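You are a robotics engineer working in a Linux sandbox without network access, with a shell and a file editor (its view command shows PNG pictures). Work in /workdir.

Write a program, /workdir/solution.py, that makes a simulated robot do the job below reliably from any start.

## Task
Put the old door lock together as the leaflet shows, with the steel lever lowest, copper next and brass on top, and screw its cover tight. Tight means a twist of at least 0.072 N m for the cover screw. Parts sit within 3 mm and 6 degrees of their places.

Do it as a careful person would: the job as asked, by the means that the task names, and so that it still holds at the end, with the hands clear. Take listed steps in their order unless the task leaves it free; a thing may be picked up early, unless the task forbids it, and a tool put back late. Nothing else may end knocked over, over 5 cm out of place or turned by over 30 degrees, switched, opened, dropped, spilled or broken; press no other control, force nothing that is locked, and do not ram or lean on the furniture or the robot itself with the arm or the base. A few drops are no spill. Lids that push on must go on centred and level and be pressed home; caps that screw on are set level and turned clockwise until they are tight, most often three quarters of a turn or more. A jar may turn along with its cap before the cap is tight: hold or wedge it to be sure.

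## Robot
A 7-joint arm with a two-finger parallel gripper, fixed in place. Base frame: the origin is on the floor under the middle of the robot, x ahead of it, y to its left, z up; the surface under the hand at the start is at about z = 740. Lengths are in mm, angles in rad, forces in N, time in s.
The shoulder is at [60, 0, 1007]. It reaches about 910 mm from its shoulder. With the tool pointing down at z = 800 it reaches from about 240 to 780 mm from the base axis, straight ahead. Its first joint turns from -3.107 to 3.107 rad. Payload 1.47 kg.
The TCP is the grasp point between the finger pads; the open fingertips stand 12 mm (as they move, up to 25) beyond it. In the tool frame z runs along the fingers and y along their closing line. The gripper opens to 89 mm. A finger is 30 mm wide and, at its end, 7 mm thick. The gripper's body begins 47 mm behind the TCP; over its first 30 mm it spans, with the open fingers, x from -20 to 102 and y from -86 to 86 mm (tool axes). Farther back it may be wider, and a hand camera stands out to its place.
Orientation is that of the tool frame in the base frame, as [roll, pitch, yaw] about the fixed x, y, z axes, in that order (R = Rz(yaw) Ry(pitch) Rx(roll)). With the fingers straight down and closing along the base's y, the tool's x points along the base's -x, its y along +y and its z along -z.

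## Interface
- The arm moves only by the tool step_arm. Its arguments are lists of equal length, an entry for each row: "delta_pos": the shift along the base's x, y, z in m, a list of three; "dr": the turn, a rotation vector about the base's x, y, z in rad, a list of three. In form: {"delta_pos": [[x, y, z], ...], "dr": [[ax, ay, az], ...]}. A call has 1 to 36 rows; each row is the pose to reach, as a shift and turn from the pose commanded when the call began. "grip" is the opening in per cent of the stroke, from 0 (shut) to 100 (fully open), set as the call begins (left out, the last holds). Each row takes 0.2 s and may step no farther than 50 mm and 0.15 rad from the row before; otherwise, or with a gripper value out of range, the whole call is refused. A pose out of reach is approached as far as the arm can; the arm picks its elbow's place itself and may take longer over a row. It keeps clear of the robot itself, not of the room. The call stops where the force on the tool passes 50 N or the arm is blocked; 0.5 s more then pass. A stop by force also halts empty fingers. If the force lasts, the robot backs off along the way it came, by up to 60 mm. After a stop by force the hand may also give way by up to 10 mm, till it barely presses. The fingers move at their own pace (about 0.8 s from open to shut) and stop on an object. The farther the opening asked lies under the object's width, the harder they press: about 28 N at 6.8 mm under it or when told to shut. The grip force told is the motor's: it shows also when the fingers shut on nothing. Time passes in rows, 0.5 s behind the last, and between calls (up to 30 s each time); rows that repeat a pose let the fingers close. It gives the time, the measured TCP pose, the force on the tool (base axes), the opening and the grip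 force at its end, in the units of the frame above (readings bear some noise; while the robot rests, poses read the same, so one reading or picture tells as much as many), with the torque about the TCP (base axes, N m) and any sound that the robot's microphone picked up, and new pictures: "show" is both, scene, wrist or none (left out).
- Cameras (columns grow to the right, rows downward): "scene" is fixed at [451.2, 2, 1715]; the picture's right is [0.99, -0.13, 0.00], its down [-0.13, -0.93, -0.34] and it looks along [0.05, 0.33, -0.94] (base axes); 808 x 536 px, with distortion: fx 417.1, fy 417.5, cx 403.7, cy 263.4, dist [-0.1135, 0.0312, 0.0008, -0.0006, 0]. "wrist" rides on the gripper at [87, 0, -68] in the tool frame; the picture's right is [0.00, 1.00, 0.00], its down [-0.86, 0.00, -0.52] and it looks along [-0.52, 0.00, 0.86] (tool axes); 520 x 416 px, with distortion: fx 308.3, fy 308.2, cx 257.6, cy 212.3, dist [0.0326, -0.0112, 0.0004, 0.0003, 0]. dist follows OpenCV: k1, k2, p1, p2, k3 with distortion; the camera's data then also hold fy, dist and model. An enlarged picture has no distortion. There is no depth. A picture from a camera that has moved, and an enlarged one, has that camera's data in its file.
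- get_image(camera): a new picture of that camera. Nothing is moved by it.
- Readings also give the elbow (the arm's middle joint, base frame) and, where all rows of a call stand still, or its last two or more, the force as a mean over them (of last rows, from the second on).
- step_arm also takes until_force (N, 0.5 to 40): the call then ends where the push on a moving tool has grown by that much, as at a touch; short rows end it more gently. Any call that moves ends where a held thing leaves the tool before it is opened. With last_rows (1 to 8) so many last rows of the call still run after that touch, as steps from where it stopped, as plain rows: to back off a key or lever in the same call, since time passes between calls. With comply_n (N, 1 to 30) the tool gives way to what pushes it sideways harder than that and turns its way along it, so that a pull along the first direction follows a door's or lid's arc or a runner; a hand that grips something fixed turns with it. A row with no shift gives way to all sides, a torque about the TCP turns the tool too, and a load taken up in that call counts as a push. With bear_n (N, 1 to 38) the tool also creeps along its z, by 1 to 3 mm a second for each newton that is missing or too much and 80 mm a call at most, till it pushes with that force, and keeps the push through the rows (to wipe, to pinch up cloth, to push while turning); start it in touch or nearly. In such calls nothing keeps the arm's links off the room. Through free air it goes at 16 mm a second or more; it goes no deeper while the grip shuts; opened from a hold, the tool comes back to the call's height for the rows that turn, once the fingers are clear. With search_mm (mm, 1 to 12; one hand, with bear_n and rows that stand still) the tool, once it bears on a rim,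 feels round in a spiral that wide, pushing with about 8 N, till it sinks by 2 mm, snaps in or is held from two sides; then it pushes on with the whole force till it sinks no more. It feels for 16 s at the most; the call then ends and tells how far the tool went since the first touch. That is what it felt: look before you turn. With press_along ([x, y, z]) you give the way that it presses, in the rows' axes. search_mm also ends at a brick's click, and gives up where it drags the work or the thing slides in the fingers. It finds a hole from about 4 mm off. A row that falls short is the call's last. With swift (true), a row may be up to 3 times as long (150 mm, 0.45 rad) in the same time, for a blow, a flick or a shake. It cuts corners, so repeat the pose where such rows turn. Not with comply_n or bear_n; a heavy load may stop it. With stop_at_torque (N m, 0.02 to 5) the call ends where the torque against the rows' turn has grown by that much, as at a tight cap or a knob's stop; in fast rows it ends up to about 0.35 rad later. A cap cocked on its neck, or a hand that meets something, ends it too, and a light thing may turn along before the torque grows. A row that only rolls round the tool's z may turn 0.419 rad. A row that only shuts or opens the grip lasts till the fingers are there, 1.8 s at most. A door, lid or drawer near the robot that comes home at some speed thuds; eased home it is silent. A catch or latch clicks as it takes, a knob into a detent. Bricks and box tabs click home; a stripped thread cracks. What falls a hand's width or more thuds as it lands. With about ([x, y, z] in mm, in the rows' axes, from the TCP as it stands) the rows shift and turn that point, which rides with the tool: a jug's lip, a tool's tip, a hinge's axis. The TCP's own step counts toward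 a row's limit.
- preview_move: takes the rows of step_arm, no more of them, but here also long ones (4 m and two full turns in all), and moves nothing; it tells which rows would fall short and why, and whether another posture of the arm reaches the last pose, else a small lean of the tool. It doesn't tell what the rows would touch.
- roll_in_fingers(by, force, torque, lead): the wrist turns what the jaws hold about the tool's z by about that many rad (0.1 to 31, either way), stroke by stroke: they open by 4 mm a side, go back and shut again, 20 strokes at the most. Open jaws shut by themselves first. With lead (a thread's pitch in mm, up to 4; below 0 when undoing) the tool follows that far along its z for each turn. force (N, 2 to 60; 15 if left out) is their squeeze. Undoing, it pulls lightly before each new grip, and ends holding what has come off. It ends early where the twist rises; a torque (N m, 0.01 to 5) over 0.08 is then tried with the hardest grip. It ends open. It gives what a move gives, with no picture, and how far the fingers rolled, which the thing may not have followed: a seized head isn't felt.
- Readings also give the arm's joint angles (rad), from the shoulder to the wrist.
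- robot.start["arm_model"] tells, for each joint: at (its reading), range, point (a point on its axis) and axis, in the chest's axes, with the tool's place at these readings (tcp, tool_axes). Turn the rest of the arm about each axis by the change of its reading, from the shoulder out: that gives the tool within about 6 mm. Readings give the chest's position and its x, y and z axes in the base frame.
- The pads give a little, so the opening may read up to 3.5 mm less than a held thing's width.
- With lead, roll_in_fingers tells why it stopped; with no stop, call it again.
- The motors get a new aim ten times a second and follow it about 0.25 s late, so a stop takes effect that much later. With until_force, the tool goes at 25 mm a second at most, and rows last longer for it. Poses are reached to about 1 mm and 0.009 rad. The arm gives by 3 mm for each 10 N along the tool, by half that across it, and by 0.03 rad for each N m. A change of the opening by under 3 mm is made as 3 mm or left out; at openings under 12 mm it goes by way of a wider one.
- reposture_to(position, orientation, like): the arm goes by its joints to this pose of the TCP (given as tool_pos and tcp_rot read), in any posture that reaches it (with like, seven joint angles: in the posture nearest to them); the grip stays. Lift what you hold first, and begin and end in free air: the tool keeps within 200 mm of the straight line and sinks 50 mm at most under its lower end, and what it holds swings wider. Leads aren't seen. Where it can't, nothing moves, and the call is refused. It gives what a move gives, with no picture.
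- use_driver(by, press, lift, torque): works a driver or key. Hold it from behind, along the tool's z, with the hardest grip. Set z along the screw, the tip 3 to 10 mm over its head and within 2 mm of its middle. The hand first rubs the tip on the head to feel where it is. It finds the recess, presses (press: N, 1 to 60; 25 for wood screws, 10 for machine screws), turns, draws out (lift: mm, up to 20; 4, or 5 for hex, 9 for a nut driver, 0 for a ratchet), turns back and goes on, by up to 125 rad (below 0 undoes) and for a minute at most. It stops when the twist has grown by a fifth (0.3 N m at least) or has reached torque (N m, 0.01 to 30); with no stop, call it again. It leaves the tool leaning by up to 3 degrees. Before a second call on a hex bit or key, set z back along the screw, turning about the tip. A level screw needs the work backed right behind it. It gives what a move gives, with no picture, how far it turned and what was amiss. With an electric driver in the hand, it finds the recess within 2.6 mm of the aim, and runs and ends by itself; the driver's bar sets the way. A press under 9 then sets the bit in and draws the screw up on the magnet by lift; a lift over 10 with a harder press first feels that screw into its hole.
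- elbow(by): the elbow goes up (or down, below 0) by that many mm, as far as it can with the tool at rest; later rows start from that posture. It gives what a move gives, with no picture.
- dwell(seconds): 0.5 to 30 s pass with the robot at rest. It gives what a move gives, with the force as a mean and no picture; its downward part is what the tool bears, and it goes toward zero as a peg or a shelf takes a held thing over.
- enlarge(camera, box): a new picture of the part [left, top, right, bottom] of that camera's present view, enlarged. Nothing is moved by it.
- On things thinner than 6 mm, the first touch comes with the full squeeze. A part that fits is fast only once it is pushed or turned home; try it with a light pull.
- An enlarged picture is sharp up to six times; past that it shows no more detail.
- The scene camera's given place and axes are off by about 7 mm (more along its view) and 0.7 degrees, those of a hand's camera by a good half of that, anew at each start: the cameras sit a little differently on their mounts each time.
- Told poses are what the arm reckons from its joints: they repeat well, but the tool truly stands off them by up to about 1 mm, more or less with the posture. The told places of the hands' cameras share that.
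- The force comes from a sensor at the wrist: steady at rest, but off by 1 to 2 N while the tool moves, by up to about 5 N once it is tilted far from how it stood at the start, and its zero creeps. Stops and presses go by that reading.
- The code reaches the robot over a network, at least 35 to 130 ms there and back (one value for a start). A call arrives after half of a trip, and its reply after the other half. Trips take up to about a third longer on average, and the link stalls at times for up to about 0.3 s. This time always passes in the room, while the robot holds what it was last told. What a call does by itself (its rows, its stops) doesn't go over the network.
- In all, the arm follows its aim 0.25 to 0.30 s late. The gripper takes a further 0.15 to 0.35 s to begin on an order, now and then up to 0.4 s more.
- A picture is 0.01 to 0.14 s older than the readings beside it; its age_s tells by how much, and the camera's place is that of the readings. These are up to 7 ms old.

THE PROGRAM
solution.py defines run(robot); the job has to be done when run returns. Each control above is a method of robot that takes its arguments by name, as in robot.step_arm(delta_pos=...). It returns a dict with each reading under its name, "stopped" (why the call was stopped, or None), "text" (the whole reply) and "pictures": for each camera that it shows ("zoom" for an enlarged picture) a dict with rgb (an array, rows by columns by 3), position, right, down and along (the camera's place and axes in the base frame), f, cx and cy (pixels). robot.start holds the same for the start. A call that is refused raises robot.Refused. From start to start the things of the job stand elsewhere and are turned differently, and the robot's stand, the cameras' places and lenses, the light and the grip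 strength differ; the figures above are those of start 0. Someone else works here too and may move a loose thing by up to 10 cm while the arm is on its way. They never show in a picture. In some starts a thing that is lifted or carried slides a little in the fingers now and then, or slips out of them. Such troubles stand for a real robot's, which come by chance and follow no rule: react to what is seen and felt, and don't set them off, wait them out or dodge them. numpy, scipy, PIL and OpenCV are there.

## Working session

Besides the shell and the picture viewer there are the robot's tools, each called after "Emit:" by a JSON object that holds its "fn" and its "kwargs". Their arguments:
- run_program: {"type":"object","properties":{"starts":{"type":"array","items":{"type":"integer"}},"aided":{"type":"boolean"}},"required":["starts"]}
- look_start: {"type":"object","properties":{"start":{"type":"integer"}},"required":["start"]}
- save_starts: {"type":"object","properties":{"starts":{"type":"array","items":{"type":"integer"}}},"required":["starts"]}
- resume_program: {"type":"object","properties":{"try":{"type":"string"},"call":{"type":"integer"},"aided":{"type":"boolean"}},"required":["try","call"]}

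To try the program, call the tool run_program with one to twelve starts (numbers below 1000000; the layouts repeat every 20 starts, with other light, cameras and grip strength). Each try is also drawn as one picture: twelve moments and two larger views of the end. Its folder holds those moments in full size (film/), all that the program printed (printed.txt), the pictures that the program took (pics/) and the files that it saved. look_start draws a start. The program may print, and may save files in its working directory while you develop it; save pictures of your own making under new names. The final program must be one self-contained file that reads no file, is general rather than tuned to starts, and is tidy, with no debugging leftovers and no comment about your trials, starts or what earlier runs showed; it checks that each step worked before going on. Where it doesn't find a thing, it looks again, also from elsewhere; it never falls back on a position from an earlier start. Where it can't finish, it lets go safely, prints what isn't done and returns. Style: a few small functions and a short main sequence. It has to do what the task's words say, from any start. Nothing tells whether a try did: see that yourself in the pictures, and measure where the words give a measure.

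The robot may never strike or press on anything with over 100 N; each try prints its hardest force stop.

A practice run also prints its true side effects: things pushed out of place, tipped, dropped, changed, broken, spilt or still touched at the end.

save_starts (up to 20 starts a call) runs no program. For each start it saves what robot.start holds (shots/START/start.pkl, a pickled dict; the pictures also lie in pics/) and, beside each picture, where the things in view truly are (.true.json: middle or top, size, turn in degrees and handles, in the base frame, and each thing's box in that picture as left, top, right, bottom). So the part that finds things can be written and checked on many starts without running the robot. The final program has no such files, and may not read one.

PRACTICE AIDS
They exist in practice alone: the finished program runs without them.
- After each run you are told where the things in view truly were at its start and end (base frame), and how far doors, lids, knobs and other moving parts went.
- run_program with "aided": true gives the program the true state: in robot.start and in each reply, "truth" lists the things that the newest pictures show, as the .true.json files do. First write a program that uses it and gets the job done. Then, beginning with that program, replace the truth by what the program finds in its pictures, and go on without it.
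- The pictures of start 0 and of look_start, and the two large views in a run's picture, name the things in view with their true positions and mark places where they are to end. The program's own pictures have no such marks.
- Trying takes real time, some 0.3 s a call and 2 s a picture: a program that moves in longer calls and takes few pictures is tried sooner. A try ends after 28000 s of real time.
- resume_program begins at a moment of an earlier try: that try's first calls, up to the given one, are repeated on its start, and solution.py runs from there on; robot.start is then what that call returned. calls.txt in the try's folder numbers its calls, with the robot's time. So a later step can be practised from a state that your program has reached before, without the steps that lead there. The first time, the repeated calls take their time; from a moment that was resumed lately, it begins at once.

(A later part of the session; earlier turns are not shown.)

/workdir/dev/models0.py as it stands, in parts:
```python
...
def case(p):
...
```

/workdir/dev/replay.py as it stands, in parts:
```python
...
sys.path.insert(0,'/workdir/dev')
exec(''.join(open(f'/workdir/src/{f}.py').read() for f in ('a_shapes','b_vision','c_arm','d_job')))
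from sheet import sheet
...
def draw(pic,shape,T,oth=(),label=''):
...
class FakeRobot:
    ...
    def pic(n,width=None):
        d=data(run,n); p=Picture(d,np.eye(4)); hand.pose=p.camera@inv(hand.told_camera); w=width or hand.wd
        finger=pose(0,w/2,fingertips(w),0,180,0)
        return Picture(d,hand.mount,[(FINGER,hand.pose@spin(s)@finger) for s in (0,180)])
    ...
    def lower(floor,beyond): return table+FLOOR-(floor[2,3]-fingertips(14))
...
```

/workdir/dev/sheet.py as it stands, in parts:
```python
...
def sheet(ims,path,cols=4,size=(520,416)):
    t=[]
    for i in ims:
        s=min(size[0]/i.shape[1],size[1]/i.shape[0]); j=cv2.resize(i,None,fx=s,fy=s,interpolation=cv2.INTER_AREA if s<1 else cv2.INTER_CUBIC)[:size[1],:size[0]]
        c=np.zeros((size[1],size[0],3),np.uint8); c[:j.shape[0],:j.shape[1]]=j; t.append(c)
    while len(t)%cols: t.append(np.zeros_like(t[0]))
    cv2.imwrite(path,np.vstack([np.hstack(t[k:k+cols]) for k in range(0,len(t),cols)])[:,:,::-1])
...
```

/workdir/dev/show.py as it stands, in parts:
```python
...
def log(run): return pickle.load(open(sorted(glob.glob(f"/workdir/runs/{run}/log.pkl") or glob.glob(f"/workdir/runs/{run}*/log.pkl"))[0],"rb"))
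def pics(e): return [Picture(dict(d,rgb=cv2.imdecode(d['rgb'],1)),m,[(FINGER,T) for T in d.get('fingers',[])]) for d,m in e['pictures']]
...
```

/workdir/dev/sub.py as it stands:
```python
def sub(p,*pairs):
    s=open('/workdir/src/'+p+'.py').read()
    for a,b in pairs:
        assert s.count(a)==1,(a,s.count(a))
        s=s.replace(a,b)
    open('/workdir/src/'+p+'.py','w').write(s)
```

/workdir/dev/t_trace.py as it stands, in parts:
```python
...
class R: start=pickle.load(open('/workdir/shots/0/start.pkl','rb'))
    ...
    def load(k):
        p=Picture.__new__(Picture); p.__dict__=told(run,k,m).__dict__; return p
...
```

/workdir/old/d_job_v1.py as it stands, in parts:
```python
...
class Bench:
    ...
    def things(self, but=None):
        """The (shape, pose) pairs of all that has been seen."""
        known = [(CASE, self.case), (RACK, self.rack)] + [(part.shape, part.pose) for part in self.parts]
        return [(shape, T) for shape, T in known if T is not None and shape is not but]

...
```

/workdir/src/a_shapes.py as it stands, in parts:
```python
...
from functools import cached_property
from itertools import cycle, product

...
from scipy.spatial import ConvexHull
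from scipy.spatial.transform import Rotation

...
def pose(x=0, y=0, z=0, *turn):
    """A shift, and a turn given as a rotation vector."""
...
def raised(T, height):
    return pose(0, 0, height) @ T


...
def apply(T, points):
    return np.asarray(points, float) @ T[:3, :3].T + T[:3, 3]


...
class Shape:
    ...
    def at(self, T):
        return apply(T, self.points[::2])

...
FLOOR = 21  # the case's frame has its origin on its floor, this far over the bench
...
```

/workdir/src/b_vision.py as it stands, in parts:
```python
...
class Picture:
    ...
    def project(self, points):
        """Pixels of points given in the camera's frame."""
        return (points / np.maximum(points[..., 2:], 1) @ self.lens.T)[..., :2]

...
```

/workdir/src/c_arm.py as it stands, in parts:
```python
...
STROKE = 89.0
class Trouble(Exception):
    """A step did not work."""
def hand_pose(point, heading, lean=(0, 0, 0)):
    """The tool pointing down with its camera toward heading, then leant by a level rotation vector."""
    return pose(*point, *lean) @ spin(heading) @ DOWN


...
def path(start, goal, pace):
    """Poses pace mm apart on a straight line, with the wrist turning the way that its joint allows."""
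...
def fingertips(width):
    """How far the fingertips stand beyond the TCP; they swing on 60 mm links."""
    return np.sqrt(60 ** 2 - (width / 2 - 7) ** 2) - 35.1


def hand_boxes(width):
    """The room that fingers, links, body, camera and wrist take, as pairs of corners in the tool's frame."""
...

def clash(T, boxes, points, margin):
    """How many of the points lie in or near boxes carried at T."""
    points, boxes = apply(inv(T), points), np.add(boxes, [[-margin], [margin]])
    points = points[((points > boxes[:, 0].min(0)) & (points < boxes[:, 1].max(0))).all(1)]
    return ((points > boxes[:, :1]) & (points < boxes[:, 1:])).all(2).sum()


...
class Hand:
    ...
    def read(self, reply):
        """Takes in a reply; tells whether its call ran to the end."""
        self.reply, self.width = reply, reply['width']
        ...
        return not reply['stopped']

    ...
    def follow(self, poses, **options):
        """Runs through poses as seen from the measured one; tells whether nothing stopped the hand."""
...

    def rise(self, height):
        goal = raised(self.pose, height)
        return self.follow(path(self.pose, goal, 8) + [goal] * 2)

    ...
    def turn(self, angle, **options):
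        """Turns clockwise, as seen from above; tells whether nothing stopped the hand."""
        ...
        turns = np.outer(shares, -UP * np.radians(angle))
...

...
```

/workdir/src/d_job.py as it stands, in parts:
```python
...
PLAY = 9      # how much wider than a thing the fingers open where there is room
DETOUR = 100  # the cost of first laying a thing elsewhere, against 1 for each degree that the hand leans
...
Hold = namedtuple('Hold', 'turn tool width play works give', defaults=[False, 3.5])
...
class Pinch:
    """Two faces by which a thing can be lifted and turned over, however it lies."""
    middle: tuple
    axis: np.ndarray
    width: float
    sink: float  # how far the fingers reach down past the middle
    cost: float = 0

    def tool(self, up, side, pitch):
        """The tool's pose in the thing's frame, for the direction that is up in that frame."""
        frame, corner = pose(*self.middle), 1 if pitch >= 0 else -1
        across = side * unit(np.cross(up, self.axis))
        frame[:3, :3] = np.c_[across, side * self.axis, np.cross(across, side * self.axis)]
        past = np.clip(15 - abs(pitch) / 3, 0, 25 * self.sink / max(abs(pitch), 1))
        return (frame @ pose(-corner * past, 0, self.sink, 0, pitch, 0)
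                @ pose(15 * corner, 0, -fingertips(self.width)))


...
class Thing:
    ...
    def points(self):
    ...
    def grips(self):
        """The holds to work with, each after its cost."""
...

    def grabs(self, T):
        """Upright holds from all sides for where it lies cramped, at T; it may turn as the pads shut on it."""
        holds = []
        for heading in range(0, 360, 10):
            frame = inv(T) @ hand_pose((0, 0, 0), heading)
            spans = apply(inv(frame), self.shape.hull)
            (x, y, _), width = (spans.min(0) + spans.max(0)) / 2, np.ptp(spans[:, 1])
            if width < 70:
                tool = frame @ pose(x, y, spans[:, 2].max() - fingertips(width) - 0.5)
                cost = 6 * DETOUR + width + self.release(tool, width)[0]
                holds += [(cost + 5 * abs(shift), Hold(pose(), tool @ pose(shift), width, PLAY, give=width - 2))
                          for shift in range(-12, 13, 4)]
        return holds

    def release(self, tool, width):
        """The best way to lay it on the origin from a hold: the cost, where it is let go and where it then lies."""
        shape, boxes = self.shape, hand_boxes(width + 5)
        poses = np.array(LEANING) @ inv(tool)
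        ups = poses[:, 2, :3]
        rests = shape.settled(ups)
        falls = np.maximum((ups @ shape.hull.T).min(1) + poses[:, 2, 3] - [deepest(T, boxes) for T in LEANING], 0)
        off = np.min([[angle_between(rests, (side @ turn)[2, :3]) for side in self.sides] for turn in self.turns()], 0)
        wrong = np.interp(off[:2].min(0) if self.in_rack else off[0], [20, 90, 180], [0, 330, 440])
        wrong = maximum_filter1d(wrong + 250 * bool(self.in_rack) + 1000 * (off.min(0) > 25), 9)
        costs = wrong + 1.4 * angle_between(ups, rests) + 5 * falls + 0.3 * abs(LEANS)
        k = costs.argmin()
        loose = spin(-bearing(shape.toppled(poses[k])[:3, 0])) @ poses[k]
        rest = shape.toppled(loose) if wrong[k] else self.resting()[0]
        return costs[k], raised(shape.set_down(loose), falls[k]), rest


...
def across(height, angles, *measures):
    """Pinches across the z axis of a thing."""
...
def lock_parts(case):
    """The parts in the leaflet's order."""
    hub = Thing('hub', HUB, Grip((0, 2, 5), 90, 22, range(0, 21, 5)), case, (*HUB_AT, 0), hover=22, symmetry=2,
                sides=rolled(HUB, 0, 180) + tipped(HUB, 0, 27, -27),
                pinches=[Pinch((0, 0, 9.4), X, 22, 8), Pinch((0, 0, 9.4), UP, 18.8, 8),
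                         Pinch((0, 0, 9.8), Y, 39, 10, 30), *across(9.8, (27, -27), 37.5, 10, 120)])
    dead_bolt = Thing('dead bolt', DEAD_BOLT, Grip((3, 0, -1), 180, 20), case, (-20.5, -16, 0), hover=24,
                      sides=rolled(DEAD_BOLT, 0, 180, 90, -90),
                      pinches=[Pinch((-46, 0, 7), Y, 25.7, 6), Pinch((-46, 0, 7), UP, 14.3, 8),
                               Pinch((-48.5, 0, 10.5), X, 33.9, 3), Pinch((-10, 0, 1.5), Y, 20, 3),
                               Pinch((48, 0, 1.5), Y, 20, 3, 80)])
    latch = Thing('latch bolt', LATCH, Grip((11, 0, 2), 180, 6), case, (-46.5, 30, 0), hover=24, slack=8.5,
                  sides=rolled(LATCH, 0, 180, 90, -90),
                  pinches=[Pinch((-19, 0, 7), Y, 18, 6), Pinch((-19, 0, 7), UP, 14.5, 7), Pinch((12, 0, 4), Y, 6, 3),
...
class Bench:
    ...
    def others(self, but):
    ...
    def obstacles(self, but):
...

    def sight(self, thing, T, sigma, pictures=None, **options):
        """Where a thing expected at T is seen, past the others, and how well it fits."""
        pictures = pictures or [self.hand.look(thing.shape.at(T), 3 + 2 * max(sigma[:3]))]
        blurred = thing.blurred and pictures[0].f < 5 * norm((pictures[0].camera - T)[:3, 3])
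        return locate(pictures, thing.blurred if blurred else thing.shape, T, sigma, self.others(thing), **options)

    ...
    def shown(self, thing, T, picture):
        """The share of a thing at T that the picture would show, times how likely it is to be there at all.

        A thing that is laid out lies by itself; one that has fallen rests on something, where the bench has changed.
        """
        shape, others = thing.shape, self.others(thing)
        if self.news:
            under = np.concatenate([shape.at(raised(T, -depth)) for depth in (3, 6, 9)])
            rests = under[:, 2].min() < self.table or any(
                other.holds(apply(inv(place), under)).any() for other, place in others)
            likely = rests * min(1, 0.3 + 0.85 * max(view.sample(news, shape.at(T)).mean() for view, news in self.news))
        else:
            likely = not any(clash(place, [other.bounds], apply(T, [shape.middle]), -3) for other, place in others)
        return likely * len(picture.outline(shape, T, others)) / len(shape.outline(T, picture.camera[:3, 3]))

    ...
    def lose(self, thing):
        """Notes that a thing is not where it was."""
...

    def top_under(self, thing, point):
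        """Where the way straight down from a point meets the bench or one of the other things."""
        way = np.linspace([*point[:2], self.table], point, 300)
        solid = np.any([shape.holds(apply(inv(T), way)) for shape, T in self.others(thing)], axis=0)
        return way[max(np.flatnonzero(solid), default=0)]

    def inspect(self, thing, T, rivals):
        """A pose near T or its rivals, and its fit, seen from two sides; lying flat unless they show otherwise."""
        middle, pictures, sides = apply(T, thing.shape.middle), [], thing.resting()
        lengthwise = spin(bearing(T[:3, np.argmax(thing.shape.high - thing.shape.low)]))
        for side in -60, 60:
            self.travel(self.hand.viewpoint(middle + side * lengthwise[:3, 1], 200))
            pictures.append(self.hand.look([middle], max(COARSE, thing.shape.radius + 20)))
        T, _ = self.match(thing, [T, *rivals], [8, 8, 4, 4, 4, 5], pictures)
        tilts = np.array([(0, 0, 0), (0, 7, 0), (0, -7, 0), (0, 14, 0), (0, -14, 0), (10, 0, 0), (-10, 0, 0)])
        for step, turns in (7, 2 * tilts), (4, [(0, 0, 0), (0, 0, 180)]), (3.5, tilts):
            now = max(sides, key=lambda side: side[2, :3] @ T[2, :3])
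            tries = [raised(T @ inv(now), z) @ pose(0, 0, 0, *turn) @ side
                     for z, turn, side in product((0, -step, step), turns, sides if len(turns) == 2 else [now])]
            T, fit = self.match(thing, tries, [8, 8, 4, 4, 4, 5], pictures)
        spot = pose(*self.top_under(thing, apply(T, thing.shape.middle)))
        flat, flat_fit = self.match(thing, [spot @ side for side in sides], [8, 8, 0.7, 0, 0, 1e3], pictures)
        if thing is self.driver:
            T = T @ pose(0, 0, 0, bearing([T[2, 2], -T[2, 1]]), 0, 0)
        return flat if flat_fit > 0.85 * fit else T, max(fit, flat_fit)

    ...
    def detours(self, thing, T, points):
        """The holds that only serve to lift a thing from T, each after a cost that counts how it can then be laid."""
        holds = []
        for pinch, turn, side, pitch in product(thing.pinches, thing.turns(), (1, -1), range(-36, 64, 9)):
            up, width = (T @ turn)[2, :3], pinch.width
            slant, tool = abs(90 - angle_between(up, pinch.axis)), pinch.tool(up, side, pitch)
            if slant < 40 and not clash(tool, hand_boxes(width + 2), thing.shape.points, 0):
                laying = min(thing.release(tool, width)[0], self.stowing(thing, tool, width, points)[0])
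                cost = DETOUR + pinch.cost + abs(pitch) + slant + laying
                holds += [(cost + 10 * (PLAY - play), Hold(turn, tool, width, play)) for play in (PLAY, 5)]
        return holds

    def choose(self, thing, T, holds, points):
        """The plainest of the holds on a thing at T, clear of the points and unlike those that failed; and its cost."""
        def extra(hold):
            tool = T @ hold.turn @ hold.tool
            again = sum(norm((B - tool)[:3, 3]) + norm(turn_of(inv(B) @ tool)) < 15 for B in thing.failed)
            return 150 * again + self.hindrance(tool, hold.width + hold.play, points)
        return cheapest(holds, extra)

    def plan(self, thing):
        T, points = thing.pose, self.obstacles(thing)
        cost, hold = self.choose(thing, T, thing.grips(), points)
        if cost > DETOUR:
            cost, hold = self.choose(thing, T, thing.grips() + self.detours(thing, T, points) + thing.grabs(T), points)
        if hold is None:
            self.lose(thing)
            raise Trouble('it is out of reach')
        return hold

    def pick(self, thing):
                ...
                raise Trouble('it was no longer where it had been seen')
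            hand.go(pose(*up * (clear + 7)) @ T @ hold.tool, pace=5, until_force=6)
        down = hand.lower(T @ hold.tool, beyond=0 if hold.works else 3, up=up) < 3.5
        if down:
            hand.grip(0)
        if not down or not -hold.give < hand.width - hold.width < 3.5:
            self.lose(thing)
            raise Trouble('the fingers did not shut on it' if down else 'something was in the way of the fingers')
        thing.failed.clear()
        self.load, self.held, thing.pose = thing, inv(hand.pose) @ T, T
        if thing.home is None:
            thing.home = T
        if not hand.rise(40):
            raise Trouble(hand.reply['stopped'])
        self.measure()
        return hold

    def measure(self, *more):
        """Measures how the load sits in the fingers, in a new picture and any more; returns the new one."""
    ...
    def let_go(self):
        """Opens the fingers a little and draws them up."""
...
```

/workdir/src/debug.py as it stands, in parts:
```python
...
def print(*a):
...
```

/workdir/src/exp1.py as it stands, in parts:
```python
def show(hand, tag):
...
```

View /workdir/pics/a.png

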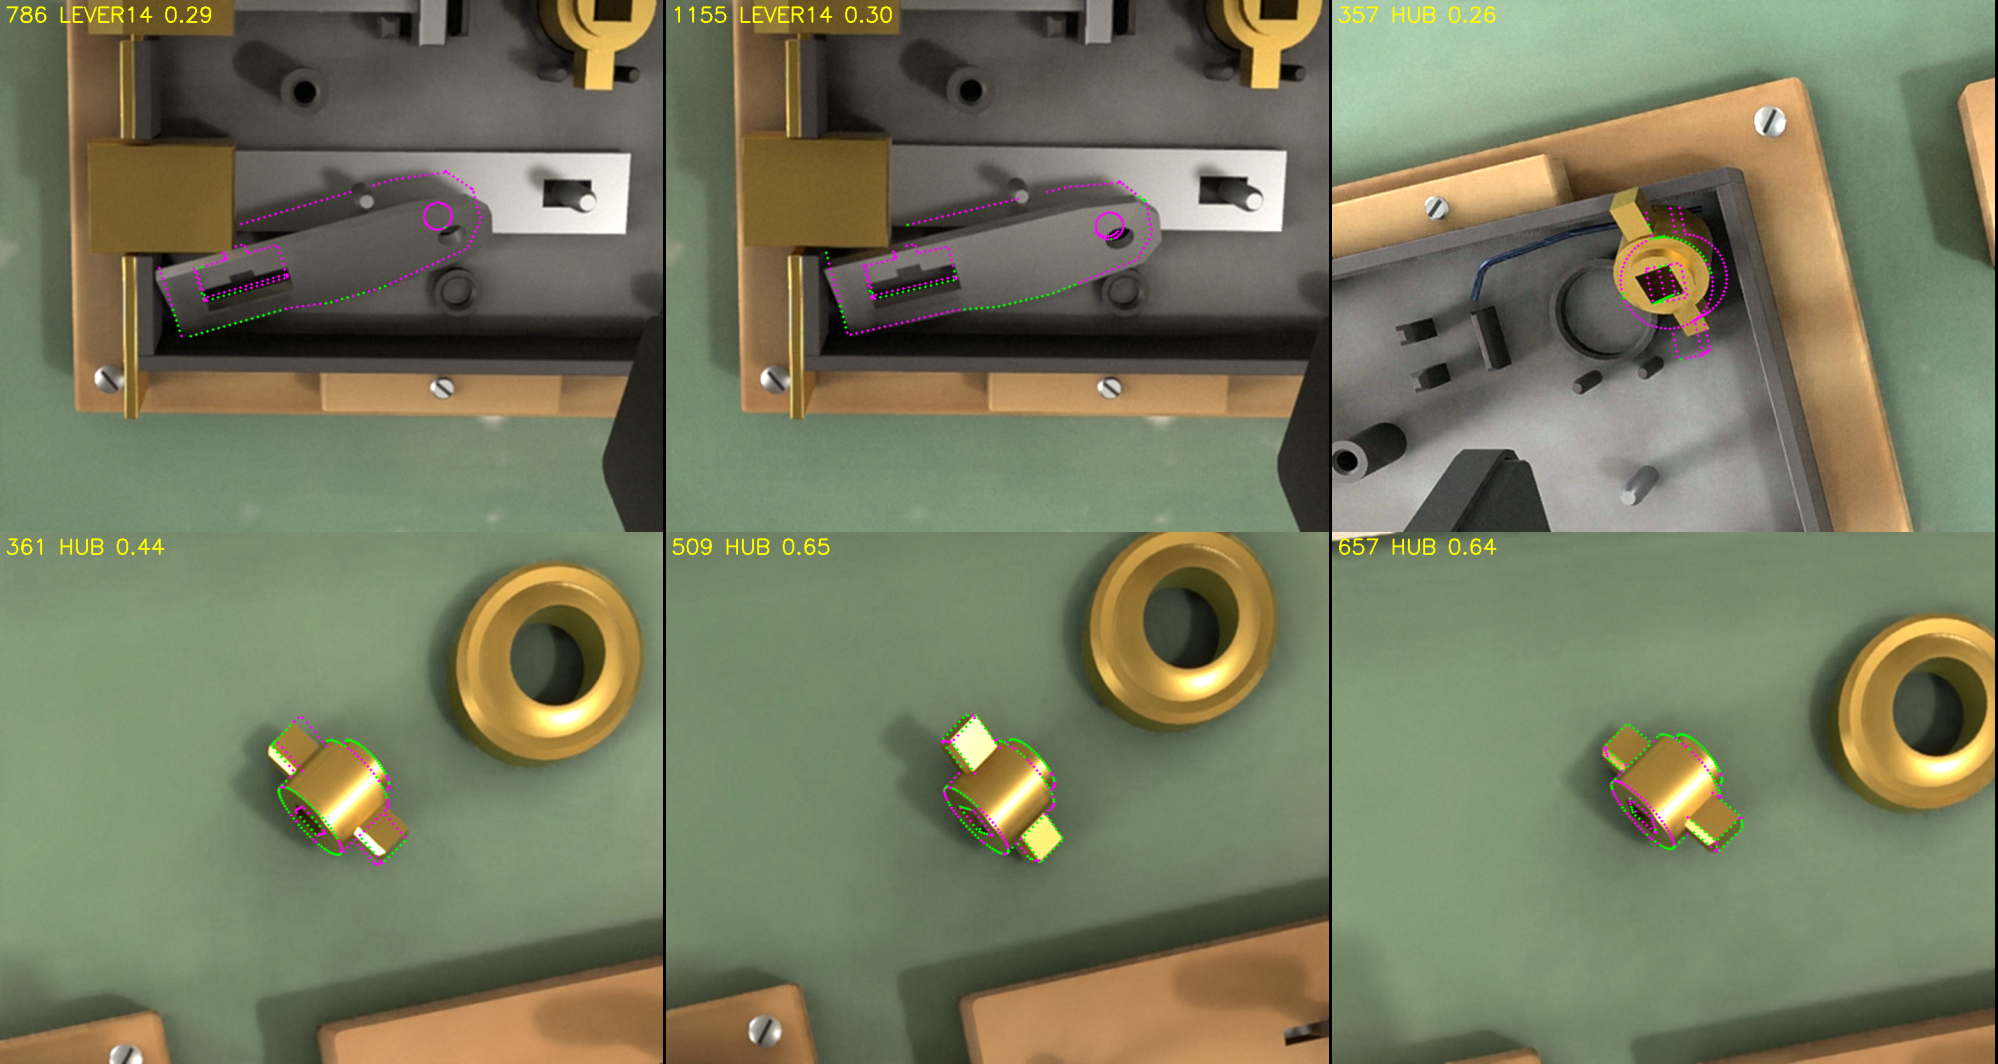

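```bash
cd /workdir; for f in runs/0{19,2[0-9],31}_*/debug.txt; do awk -v f=$f '/== pick/{n=$3" "$4} /   plan (pinch|GRAB)/{p=$2" "$3" "; for(i=4;i<=NF;i++) if($i=="pitch"||$i=="slant") p=p $i" "$(i+1)" "; q=1} q&&/lowered/{l=$2} q&&/shut /{print substr(f,6,12), n, p, "low",l,"shut", $2; q=0} q&&/Mishap/{print substr(f,6,12), n, p, "low",l, "NO"; q=0}' $f; done | awk '{k=$2; print}' | sort -k2,2 -s | cut -c1-110 | awk '$2=="hub"|| /GRAB/'; grep -c . /dev/null; for f in runs/0{29,31}_*/debug.txt; do grep -B1 -h "STOP.*left the tool" $f | grep -v "^--" | cut -c1-75 | paste - - ; done
```

```text
022_start0/d hub 147.4 pinch 38.5 pitch 0 slant 0  low -1.42 shut 22.1
022_start4/d hub 145.1 pinch 38.5 pitch 0 slant 0  low -1.13 shut 22.0
023_start0/d hub 123.3 pinch 39 pitch 0 slant 0  low -0.76 shut 38.9
023_start0/d hub 215.7 pinch 39 pitch 0 slant 0  low -0.91 shut 38.9
023_start4/d hub 116.7 pinch 39 pitch 0 slant 0  low -0.76 shut 38.8
031_start41/ hub 252.3 pinch 22 pitch 36 slant 1  low 9.21 NO
031_start41/ hub 486.6 pinch 22 pitch -27 slant 1  low 9.49 NO
031_start41/ hub 601.9 pinch 22 pitch 36 slant 1  low 8.74 NO
031_start44/ hub 249.8 GRAB 32.9 pitch 0 slant 0  low -1.95 shut 22.1
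031_start44/ hub 334.5 pinch 22 pitch 54 slant 0  low -2.34 shut 22.1
031_start46/ hub 274.0 pinch 37.5 pitch 0 slant -12  low 2.89 shut 21.7
031_start46/ hub 394.1 pinch 37.5 pitch 0 slant 2  low -1.14 shut 21.7
031_start46/ hub 516.2 pinch 37.5 pitch 0 slant -2  low -1.70 shut 21.7
031_start46/ hub 637.4 pinch 37.5 pitch -9 slant 2  low -1.55 shut 21.7
027_start44/ key 544.2 GRAB 62.4 pitch 0 slant 0  low -2.53 shut 5.5
027_start49/ key 870.8 GRAB 23.9 pitch 0 slant 0  low -2.19 shut 13.5
027_start49/ key 1128.4 GRAB 61.1 pitch 0 slant 0  low -2.40 shut 14.7
027_start46/ screw 342.4 GRAB 20.6 pitch 0 slant 0  low -1.03 shut 21.3
028_start40/ screw 457.3 GRAB 20.3 pitch 0 slant 0  low  NO
028_start40/ screw 595.5 GRAB 20.8 pitch 0 slant 0  low -0.24 shut 20.8
028_start46/ screw 395.3 GRAB 20.1 pitch 0 slant 0  low -0.71 shut 9.1
031_start41/ steel lever GRAB 64.6 pitch 0 slant 0  low -1.94 shut 56.9
031_start41/ steel lever GRAB 65.1 pitch 0 slant 0  low 12.26 NO
031_start41/ steel lever GRAB 65.1 pitch 0 slant 0  low -0.92 shut 59.3
031_start47/ steel lever GRAB 63.7 pitch 0 slant 0  low -0.57 shut 56.1
031_start47/ steel lever GRAB 63.7 pitch 0 slant 0  low -1.38 shut 54.1
031_start47/ steel lever GRAB 63.5 pitch 0 slant 0  low -0.73 shut 54.5
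031_start47/ steel lever GRAB 63.2 pitch 0 slant 0  low -0.62 shut 54.5
0
   shut 33.5	   STOP stopped in row 8: the held thing left the tool; the commanded pose 
== put screw 501.1	   STOP stopped in row 24: the held thing left the tool; the commanded pose
== put dead bolt 332.3	   STOP stopped in row 8: the held thing left the tool; the commanded pose 
== put brass lever 643.8	   STOP stopped in row 8: the held thing left the tool; the commanded pose 
== lay brass lever at [-220.   60.] 20 tilt 74 fall 0 lean 66 roll -89 rest	   STOP stopped in row 30: the held thing left the tool; the commanded pose
== put steel lever 323.8	   STOP stopped in row 13: the held thing left the tool; the commanded pose
== put copper lever 428.6	   STOP stopped in row 10: the held thing left the tool; the commanded pose
   shut 6.0	   STOP stopped in row 6: the held thing left the tool; the commanded pose 
== put dead bolt 396.2	   STOP stopped in row 9: the held thing left the tool; the commanded pose 
   shut 26.9	   STOP stopped in row 6: the held thing left the tool; the commanded pose 
== lay brass lever at [-160.   40.] 0 tilt 0 fall 0 lean -6 roll 75 rest [0	   STOP stopped in row 8: the held thing left the tool; the commanded pose 
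   shut 22.0	   STOP stopped in row 7: the held thing left the tool; the commanded pose 
== lay dead bolt at [-196.   40.] -1 tilt 0 fall 0 lean 0 roll 74 rest [0. 	   STOP stopped in row 7: the held thing left the tool; the commanded pose 
== put latch bolt 502.6	   STOP stopped in row 10: the held thing left the tool; the commanded pose
== put key 448.5	   STOP stopped in row 9: the held thing left the tool; the commanded pose 
      [611] RACK fit 0.80 at [235.  38.  -8.] moved [1.09 0.56 0.65] [ 0.06	   STOP stopped in row 5: the held thing left the tool; the commanded pose 
   shut 18.0	   STOP stopped in row 8: the held thing left the tool; the commanded pose 
== put knob 1318.0	   STOP stopped in row 12: the held thing left the tool; the commanded pose
   shut 26.8	   STOP stopped in row 3: the held thing left the tool; the commanded pose 
```

```bash
cd /workdir/dev; cat > /tmp/e.py <<'E'
from sub import sub
s=open('/workdir/src/d_job.py').read()
a=s.index('    def grabs(self, T):'); b=s.index('    def release(self')
sub('d_job',(s[a:b],'''    def bites(self, frame):
        """How pads turned as a frame can shut on it: the cost, the tool's pose and the width, the deepest first."""
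        own = apply(inv(frame), self.shape.points)
        for shift, depth in product(range(-48, 49, 6), np.arange(own[:, 2].max(), own[:, 2].min() + 2, -1.5)):
            part = own[(abs(own[:, 0] - shift) < 14) & (own[:, 2] < depth)]
            if len(part) > 9 and 2 < (width := np.ptp(part[:, 1])) < STROKE - 6:
                middle = part[:, 1].min() + width / 2
                left, right = (part[side * (part[:, 1] - middle) > width / 2 - 0.5][:, ::2] for side in (-1, 1))
                overlap, skew = depth - max(left[:, 1].min(), right[:, 1].min()), cdist(left, right).min() / width
                if overlap > 1 and skew < 0.45:
                    cost = 80 / overlap + 150 * skew + abs(shift) + width / 2
                    yield cost, frame @ pose(shift, middle, depth - fingertips(width)), width

'''),
('''    cost: float = 0

    def tool(self, up''','''    cost: float = 0
    give: float = 3.5

    def tool(self, up'''),
("*across(9.8, (27, -27), 37.5, 10, 120)])","*across(9.8, (27, -27), 37.5, 10, 120, 17)])"),
("Hold(turn, tool, width, play)) for play in (PLAY, 5)]","Hold(turn, tool, width, play, False, pinch.give))\n                          for play in (PLAY, 5)]"),
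('''    def top_under(self, thing, point):
        """Where the way straight down from a point meets the bench or one of the other things."""
        way = np.linspace([*point[:2], self.table], point, 300)
        solid = np.any([shape.holds(apply(inv(T), way)) for shape, T in self.others(thing)], axis=0)
        return way[max(np.flatnonzero(solid), default=0)]
''','''    def top_under(self, thing, point):
        """Where the way straight down from a point meets the bench or one of the other things."""
        way = np.linspace([*point[:2], self.table], point, 300)
        return way[max(np.flatnonzero(self.solid(way, thing)), default=0)]
'''),
('''    def sight(self, thing, T, sigma''','''    def solid(self, points, but):
        """Which of the points lie in the bench or in the things on it."""
        inside = [shape.holds(apply(inv(T), points)) for shape, T in self.others(but)]
        return np.any([points[..., 2] < self.table, *inside], axis=0)

    def sight(self, thing, T, sigma'''),
('''            under = np.concatenate([shape.at(raised(T, -depth)) for depth in (3, 6, 9)])
            rests = under[:, 2].min() < self.table or any(
                other.holds(apply(inv(place), under)).any() for other, place in others)
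''','''            rests = self.solid(np.array([shape.at(raised(T, -depth)) for depth in (3, 6, 9)]), thing).any()
'''),
('''    def choose(self''','''    def grabs(self, thing, T):
        """Holds from all sides on a thing that lies cramped at T, where the pads' way is free, each after its cost."""
        holds, middle = [], apply(T, thing.shape.middle)
        for heading, roll in product(range(0, 360, 10), (0, 12, -12, 24, -24)):
            bites = list(thing.bites(inv(T) @ hand_pose(middle, heading) @ pose(0, 0, 0, roll, 0, 0)))
            if bites:
                blocked = self.solid(np.array([apply(T @ tool, swept(width)) for _, tool, width in bites]), thing)
                free = sorted(compress(bites, ~blocked.any(1)), key=lambda bite: bite[0])
                holds += [(2.5 * DETOUR + abs(roll) + cost + thing.release(tool, width)[0],
                           Hold(pose(), tool, width, 6, False, width - 2)) for cost, tool, width in free[:4]]
        return holds

    def choose(self'''),
("return 150 * again +","return 300 * again +"),
('''            cost, hold = self.choose(thing, T, thing.grips() + self.detours(thing, T, points) + thing.grabs(T), points)
''','''            holds = thing.grips() + self.detours(thing, T, points) + self.grabs(thing, T)
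            cost, hold = self.choose(thing, T, holds, points)
'''),
('''        thing.failed.clear()
        self.load, self.held, thing.pose = thing, inv(hand.pose) @ T, T
        if thing.home is None:
            thing.home = T
        if not hand.rise(40):
            raise Trouble(hand.reply['stopped'])
        self.measure()
        return hold
''','''        self.lift(thing, T, hold)
        return hold

    def lift(self, thing, T, hold):
        """Lifts the thing that is gripped at T, gently, and lets go of it if it is caught."""
        hand, gripped = self.hand, self.hand.pose
        self.load, self.held, thing.pose = thing, inv(gripped) @ T, T
        if thing.home is None:
            thing.home = T
        lifted = hand.rise(40, until_force=15)
        if not lifted and hand.holds():
            hand.lower(gripped)
            self.let_go()
            self.lose(thing)
            raise Trouble('it is caught on something')
        if lifted or hold.works:
            thing.failed.clear()
        self.measure()
'''),
('''        for step, turns in (7, 2 * tilts), (4, [(0, 0, 0), (0, 0, 180)]), (3.5, tilts):
''','''        for step, turns in (7, 3 * tilts), (7, 2 * tilts), (4, [(0, 0, 0), (0, 0, 180)]), (3.5, tilts):
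'''))
sub('a_shapes',("import cycle, product","import compress, cycle, product"),("from scipy.spatial.transform","from scipy.spatial.distance import cdist\nfrom scipy.spatial.transform"))
sub('c_arm',('''    def rise(self, height):
        goal = raised(self.pose, height)
        return self.follow(path(self.pose, goal, 8) + [goal] * 2)''','''    def rise(self, height, **options):
        goal = raised(self.pose, height)
        return self.follow(path(self.pose, goal, 8) + [goal] * 2, **options)'''),
('''def clash(T''','''def swept(width):
    """Points over the fingers' ends as they shut on a width from 3 mm off, in the tool's frame."""
    x, y = np.mgrid[-15:16:3, 1:11:3].reshape(2, -1)
    return np.concatenate([np.c_[x, side * (width / 2 + y), 0 * x + fingertips(width)] for side in (-1, 1)])


def clash(T'''))
E
PYTHONPATH=. python3 /tmp/e.py; cat > t_cr2.py <<'E'
"""plans for logged cramped poses"""
import show,time,sys
exec(open('/workdir/dev/replay.py').read())
class R: start=pickle.load(open('/workdir/shots/0/start.pkl','rb'))
def state(run,n,name):
    L=show.log(run); es=[e for e in L[max(0,n-70):n+1] if e['wary'] and len(e['pictures'])==2]
    e=max(es,key=lambda e:e['fit']); b=Bench(R); b.by={t.name:t for t in b.things}; t=b.by[name]
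    for k,P in e['others']:
        sh={'LEVER14':'steel lever','LEVER15':'copper lever','LEVER16':'brass lever'}.get(k)
        (b.by[sh] if sh else next(q for q in b.things if q.shape is globals().get(k))).pose=P
    b.table=b.case.pose[2,3]-FLOOR; t.pose=e['R']; t.home=b.case.pose@pose(-200,50,-21)
    return b,t,e
def finger_draw(pic,im,H,w):
    for box in hand_boxes(w)[:2]:
        c=np.array(list(product(*box.T))); c[:,2]=np.where(c[:,2]<box[1,2],box[1,2]-12,c[:,2])
        u=pic.project(apply(inv(pic.camera)@H,c))*2
        for i,j in product(range(8),repeat=2):
            if i<j and bin(i^j).count('1')==1: cv2.line(im,tuple(map(int,u[i])),tuple(map(int,u[j])),(0,255,255) if i&1 and j&1 else (0,120,255),2)
CASES=[('031_start47',786,'steel lever'),('031_start47',1155,'steel lever'),('031_start41',357,'hub'),('031_start46',509,'hub'),('031_start40',932,'brass lever'),('031_start50',702,'key')]
if __name__=='__main__':
  ims=[]
  for run,n,name in CASES:
    b,t,e=state(run,n,name); print(run,name,round(e['fit'],2),apply(inv(b.case.pose)@t.pose,t.shape.middle),t.pose[2,:3])
    t0=time.time(); pts=b.obstacles(t); G=b.grabs(t,t.pose); t1=time.time(); holds=t.grips()+b.detours(t,t.pose,pts)+G; print('   grabs',len(G),round(t1-t0),'s')
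    for k in range(3):
        t0=time.time(); cost,h=b.choose(t,t.pose,holds,pts); H=t.pose@h.turn@h.tool; C=inv(b.case.pose)@H
        print('  ',round(cost),'WORK' if h.works else 'GRAB' if h.play==6 else 'pinch','w',round(h.width,1),'tip',apply(C,(0,0,fingertips(h.width))),'closing',C[:3,1],'z',C[:3,2],'clash',[int(clash(H,hand_boxes(h.width+h.play),pts,m)) for m in (0.5,2,6)],round(time.time()-t0),'s')
        t.failed.append(H)
        if k<2:
            p=show.pics(e)[k]; im=draw(p,t.shape,t.pose,b.others(t),f'{name} {k}'); finger_draw(p,im,H,h.width+h.play); ims.append(im)
  sheet(ims,'/workdir/pics/a.png',4,(500,400))
E
python3 t_cr2.py
```

```text
031_start47 steel lever 0.69 [-28.66 -33.64   9.5 ] [-0.    0.58  0.82]
   grabs 214 3 s
   404 GRAB w 14.0 tip [  1.54 -21.81   6.86] closing [0.57 0.82 0.  ] z [ 0.  0. -1.] clash [0, 0, 231] 1 s
   406 GRAB w 14.0 tip [  1.54 -21.81   6.86] closing [-0.57 -0.82  0.  ] z [-0. -0. -1.] clash [0, 0, 231] 1 s
   409 GRAB w 11.9 tip [  1.77 -21.47  13.1 ] closing [0.56 0.8  0.21] z [ 0.12  0.17 -0.98] clash [0, 0, 103] 1 s
031_start47 steel lever 0.85 [-28.15 -34.2    8.18] [0.01 0.47 0.88]
   grabs 158 3 s
   390 GRAB w 14.2 tip [-11.76 -19.23   6.82] closing [0.26 0.97 0.  ] z [ 0.  0. -1.] clash [0, 0, 40] 1 s
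   391 GRAB w 14.2 tip [-11.76 -19.23   6.82] closing [-0.26 -0.97  0.  ] z [-0. -0. -1.] clash [0, 0, 40] 1 s
   400 GRAB w 14.0 tip [  1.76 -22.77   6.82] closing [0.57 0.82 0.  ] z [ 0.  0. -1.] clash [0, 0, 201] 1 s
031_start41 hub 0.69 [53.05 39.16 14.37] [-0.03 -0.48  0.88]
   grabs 614 4 s
   337 GRAB w 6.1 tip [50.42 63.02 20.35] closing [1.   0.09 0.  ] z [ 0.  0. -1.] clash [0, 0, 27] 1 s
   353 GRAB w 9.9 tip [36.01 22.26 17.35] closing [ 0.71 -0.7   0.  ] z [ 0. -0. -1.] clash [0, 0, 0] 2 s
   354 GRAB w 22.3 tip [53.   39.15 15.9 ] closing [0.94 0.26 0.21] z [ 0.2   0.06 -0.98] clash [0, 0, 67] 2 s
031_start46 hub 0.66 [154.66 111.62  -8.67] [-0.9   0.43  0.  ]
   grabs 720 4 s
   282 pinch w 37.5 tip [155.15 111.61 -18.67] closing [ 0.55 -0.84  0.03] z [ 0.01 -0.02 -1.  ] clash [0, 0, 0] 0 s
   352 GRAB w 31.0 tip [152.13 114.16 -10.76] closing [ 0.71 -0.71  0.  ] z [ 0. -0. -1.] clash [0, 0, 0] 0 s
   366 GRAB w 31.7 tip [151.99 114.31  -7.21] closing [ 0.69 -0.69 -0.21] z [-0.15  0.15 -0.98] clash [0, 0, 0] 0 s
031_start40 brass lever 0.7 [-46.92 -42.07  16.67] [-0.25 -0.37  0.9 ]
   grabs 516 4 s
   178 pinch w 24 tip [-82.37 -39.59  23.83] closing [-0.07  0.93 -0.37] z [-0.28 -0.37 -0.88] clash [0, 0, 30] 0 s
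   178 pinch w 24 tip [-82.37 -39.59  23.83] closing [ 0.07 -0.93  0.37] z [-0.28 -0.37 -0.88] clash [0, 0, 30] 0 s
   188 pinch w 24 tip [-62.22 -38.15  23.83] closing [ 0.07 -0.93  0.37] z [ 0.33 -0.33 -0.88] clash [0, 0, 31] 0 s
031_start50 key 0.49 [ -38.67 -122.66   -7.91] [ 1.   -0.    0.04]
   grabs 702 4 s
   363 pinch w 6 tip [ -45.   -121.58    0.81] closing [0.17 0.99 0.  ] z [-0.8   0.14 -0.59] clash [0, 0, 128] 0 s
   378 pinch w 4 tip [ -27.06 -124.65   -6.48] closing [0.17 0.99 0.  ] z [-0.7   0.12 -0.71] clash [0, 1, 430] 0 s
   469 pinch w 4 tip [ -21.8  -125.55  -12.45] closing [-0.17 -0.99 -0.  ] z [-0.3   0.05 -0.95] clash [0, 14, 598] 0 s
```

View /workdir/pics/a.png

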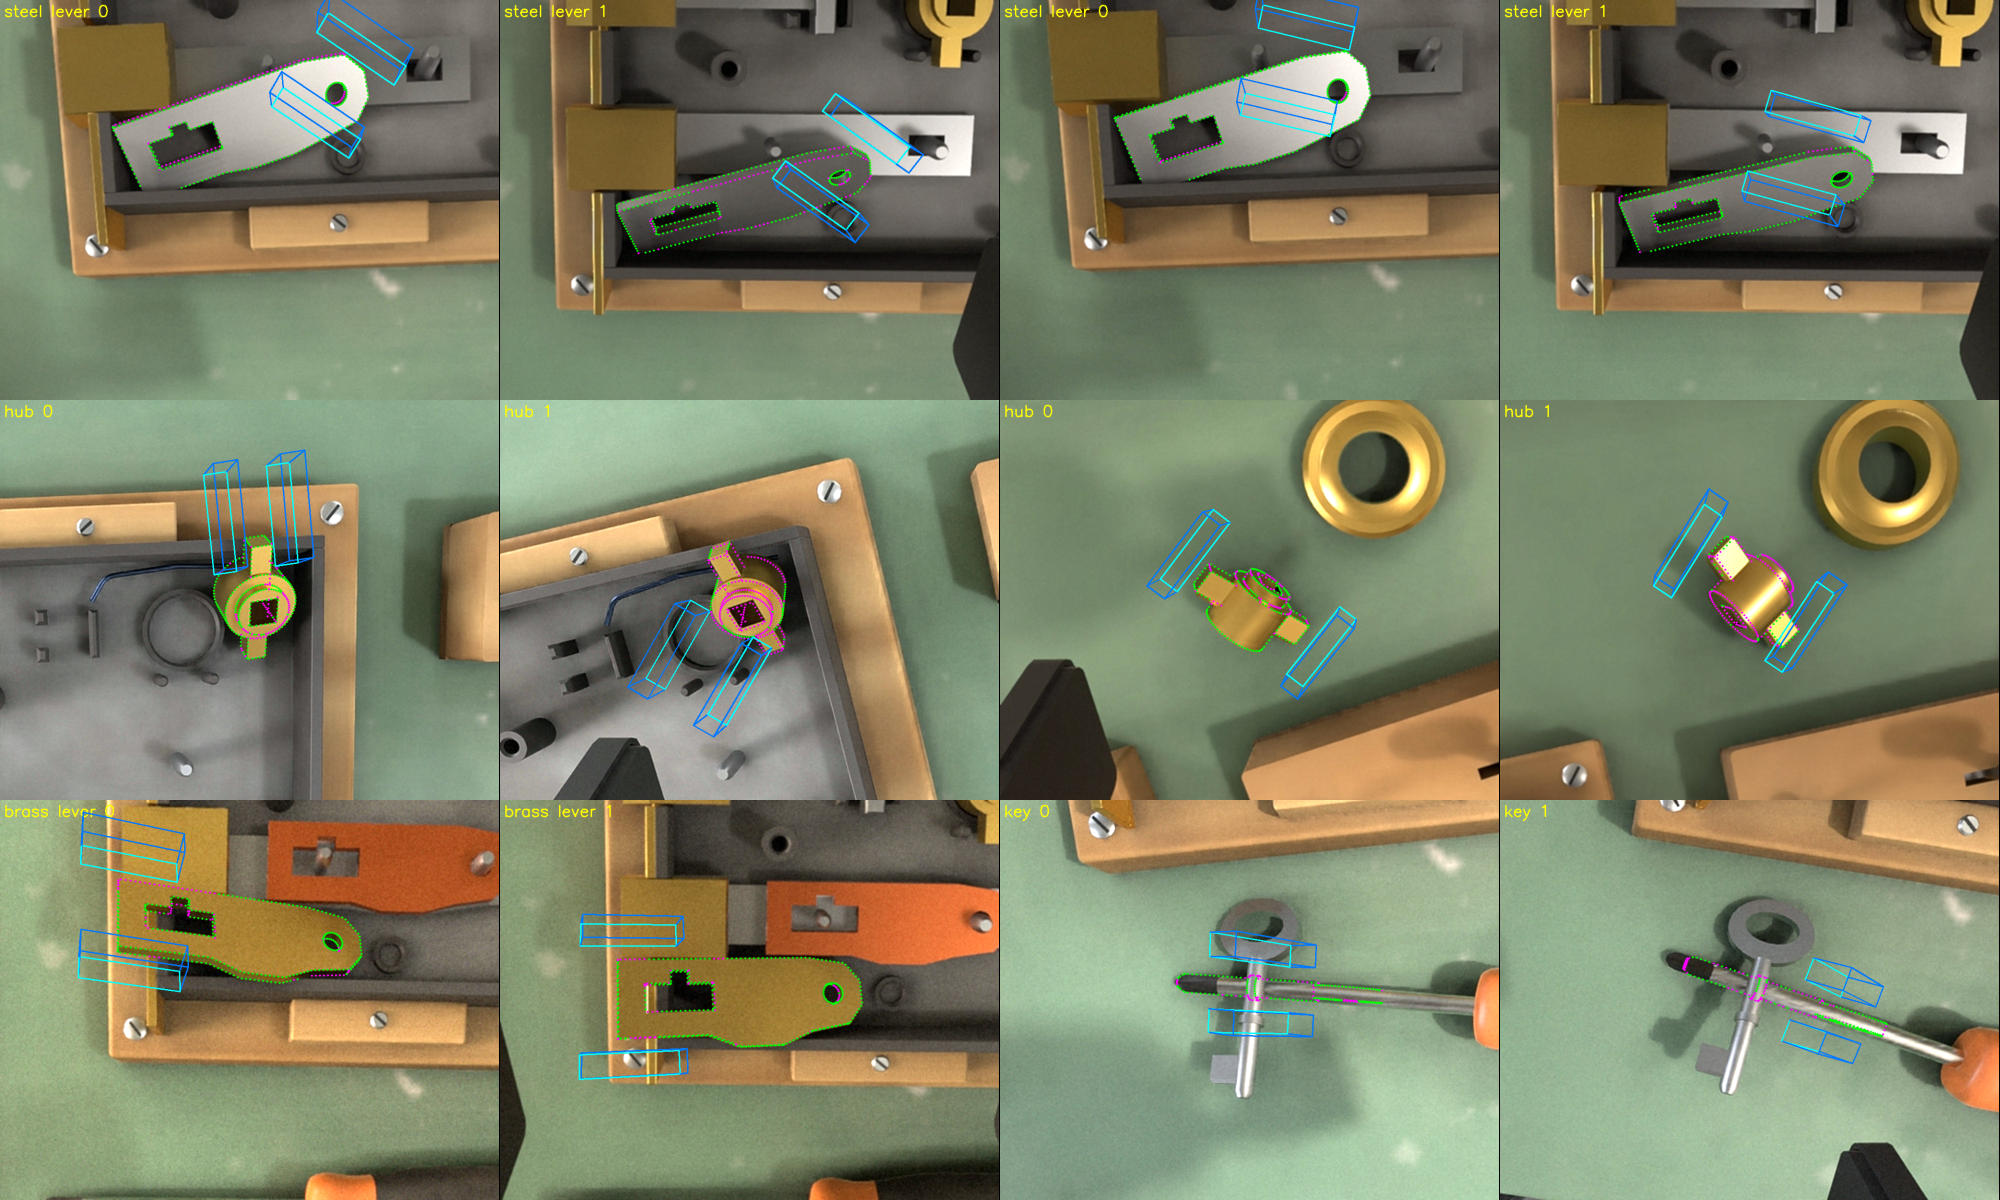

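```bash
cd /workdir/dev; cat > /tmp/e.py <<'E'
from sub import sub
s=open('/workdir/src/d_job.py').read()
a=s.index('    def bites(self, frame):'); b=s.index('    def release(self')
sub('d_job',(s[a:b],'''    def bites(self, frame):
        """How pads turned as a frame can shut on it, well within their edges: the cost, their tool's pose and width."""
        own = apply(inv(frame), self.shape.points)
        for shift, depth in product(range(-48, 49, 6), np.arange(own[:, 2].max(), own[:, 2].min() + 2, -1.5)):
            within = np.minimum(15 - abs(own[:, 0] - shift), depth - own[:, 2])
            part, within = own[within > 0], within[within > 0]
            if len(part) > 9 and 2 < (width := np.ptp(part[:, 1])) < STROKE - 6:
                middle = part[:, 1].min() + width / 2
                left, right = (side * (part[:, 1] - middle) > width / 2 - 0.4 for side in (-1, 1))
                overlap = min(within[left].max(), within[right].max())
                if overlap > 1.5 and (skew := cdist(part[left, ::2], part[right, ::2]).min() / width) < 0.45:
                    tool = frame @ pose(shift, middle, depth - fingertips(width))
                    if not self.shape.holds(apply(tool, swept(width))).any():
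                        yield 120 / overlap + 150 * skew + abs(shift) + width / 2, tool, width

'''))
E
PYTHONPATH=. python3 /tmp/e.py; sed -i "s/e=max(es,key=lambda e:e\['fit'\]);/es=[e for e in es if name!='key' or abs(e['R'][2,2])>.2]; e=max(es,key=lambda e:e['fit']);/" t_cr2.py; python3 t_cr2.py
```

```text
031_start47 steel lever 0.69 [-28.66 -33.64   9.5 ] [-0.    0.58  0.82]
   grabs 0 2 s
   1317 pinch w 24 tip [-62.59 -46.12  14.77] closing [-0.22  0.79  0.58] z [-0.69  0.29 -0.66] clash [11, 21, 84] 1 s
   1374 pinch w 24 tip [-43.92 -42.81  17.48] closing [ 0.22 -0.79 -0.58] z [ 0.69  0.55 -0.48] clash [12, 22, 80] 1 s
   1405 pinch w 24 tip [-63.29 -43.81  11.35] closing [-0.22  0.79  0.58] z [-0.45  0.44 -0.78] clash [13, 27, 110] 1 s
031_start47 steel lever 0.85 [-28.15 -34.2    8.18] [0.01 0.47 0.88]
   grabs 2 1 s
   618 GRAB w 23.3 tip [  5.95 -22.13   3.82] closing [ 0.42 -0.91  0.  ] z [ 0. -0. -1.] clash [0, 39, 250] 1 s
   620 GRAB w 23.3 tip [  5.95 -22.13   3.82] closing [-0.42  0.91  0.  ] z [-0.  0. -1.] clash [0, 39, 250] 1 s
   918 GRAB w 23.3 tip [  5.95 -22.13   3.82] closing [ 0.42 -0.91  0.  ] z [ 0. -0. -1.] clash [0, 39, 250] 1 s
031_start41 hub 0.69 [53.05 39.16 14.37] [-0.03 -0.48  0.88]
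   grabs 306 3 s
   345 GRAB w 6.1 tip [50.42 63.02 20.35] closing [1.   0.09 0.  ] z [ 0.  0. -1.] clash [0, 0, 27] 1 s
   364 GRAB w 22.3 tip [53.   39.15 15.9 ] closing [0.94 0.26 0.21] z [ 0.2   0.06 -0.98] clash [0, 0, 67] 1 s
   368 GRAB w 22.3 tip [53.   39.15 15.9 ] closing [-0.94 -0.26 -0.21] z [ 0.2   0.06 -0.98] clash [0, 0, 67] 2 s
031_start46 hub 0.66 [154.66 111.62  -8.67] [-0.9   0.43  0.  ]
   grabs 686 5 s
   282 pinch w 37.5 tip [155.15 111.61 -18.67] closing [ 0.55 -0.84  0.03] z [ 0.01 -0.02 -1.  ] clash [0, 0, 0] 0 s
   368 pinch w 37.5 tip [152.75 110.13 -16.32] closing [-0.55  0.84 -0.03] z [-0.12 -0.11 -0.99] clash [0, 0, 0] 0 s
   370 GRAB w 31.0 tip [152.13 114.16 -10.76] closing [ 0.71 -0.71  0.  ] z [ 0. -0. -1.] clash [0, 0, 0] 0 s
031_start40 brass lever 0.7 [-46.92 -42.07  16.67] [-0.25 -0.37  0.9 ]
   grabs 74 3 s
   178 pinch w 24 tip [-82.37 -39.59  23.83] closing [-0.07  0.93 -0.37] z [-0.28 -0.37 -0.88] clash [0, 0, 30] 0 s
   178 pinch w 24 tip [-82.37 -39.59  23.83] closing [ 0.07 -0.93  0.37] z [-0.28 -0.37 -0.88] clash [0, 0, 30] 0 s
   188 pinch w 24 tip [-62.22 -38.15  23.83] closing [ 0.07 -0.93  0.37] z [ 0.33 -0.33 -0.88] clash [0, 0, 31] 0 s
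031_start50 key 0.49 [ -47.44 -124.11   -8.73] [ 0.21 -0.94 -0.26]
   grabs 458 3 s
   509 pinch w 28 tip [-43.26 -94.93 -14.76] closing [ 0.97 -0.1   0.21] z [ 0.22  0.14 -0.97] clash [0, 12, 194] 0 s
   572 GRAB w 15.1 tip [ -54.3  -153.62  -11.61] closing [ 0.97 -0.09  0.21] z [ 0.21 -0.02 -0.98] clash [0, 0, 0] 0 s
   577 GRAB w 19.2 tip [ -59.26 -154.75  -12.79] closing [ 0.69 -0.69  0.21] z [ 0.15 -0.15 -0.98] clash [0, 0, 0] 0 s
```

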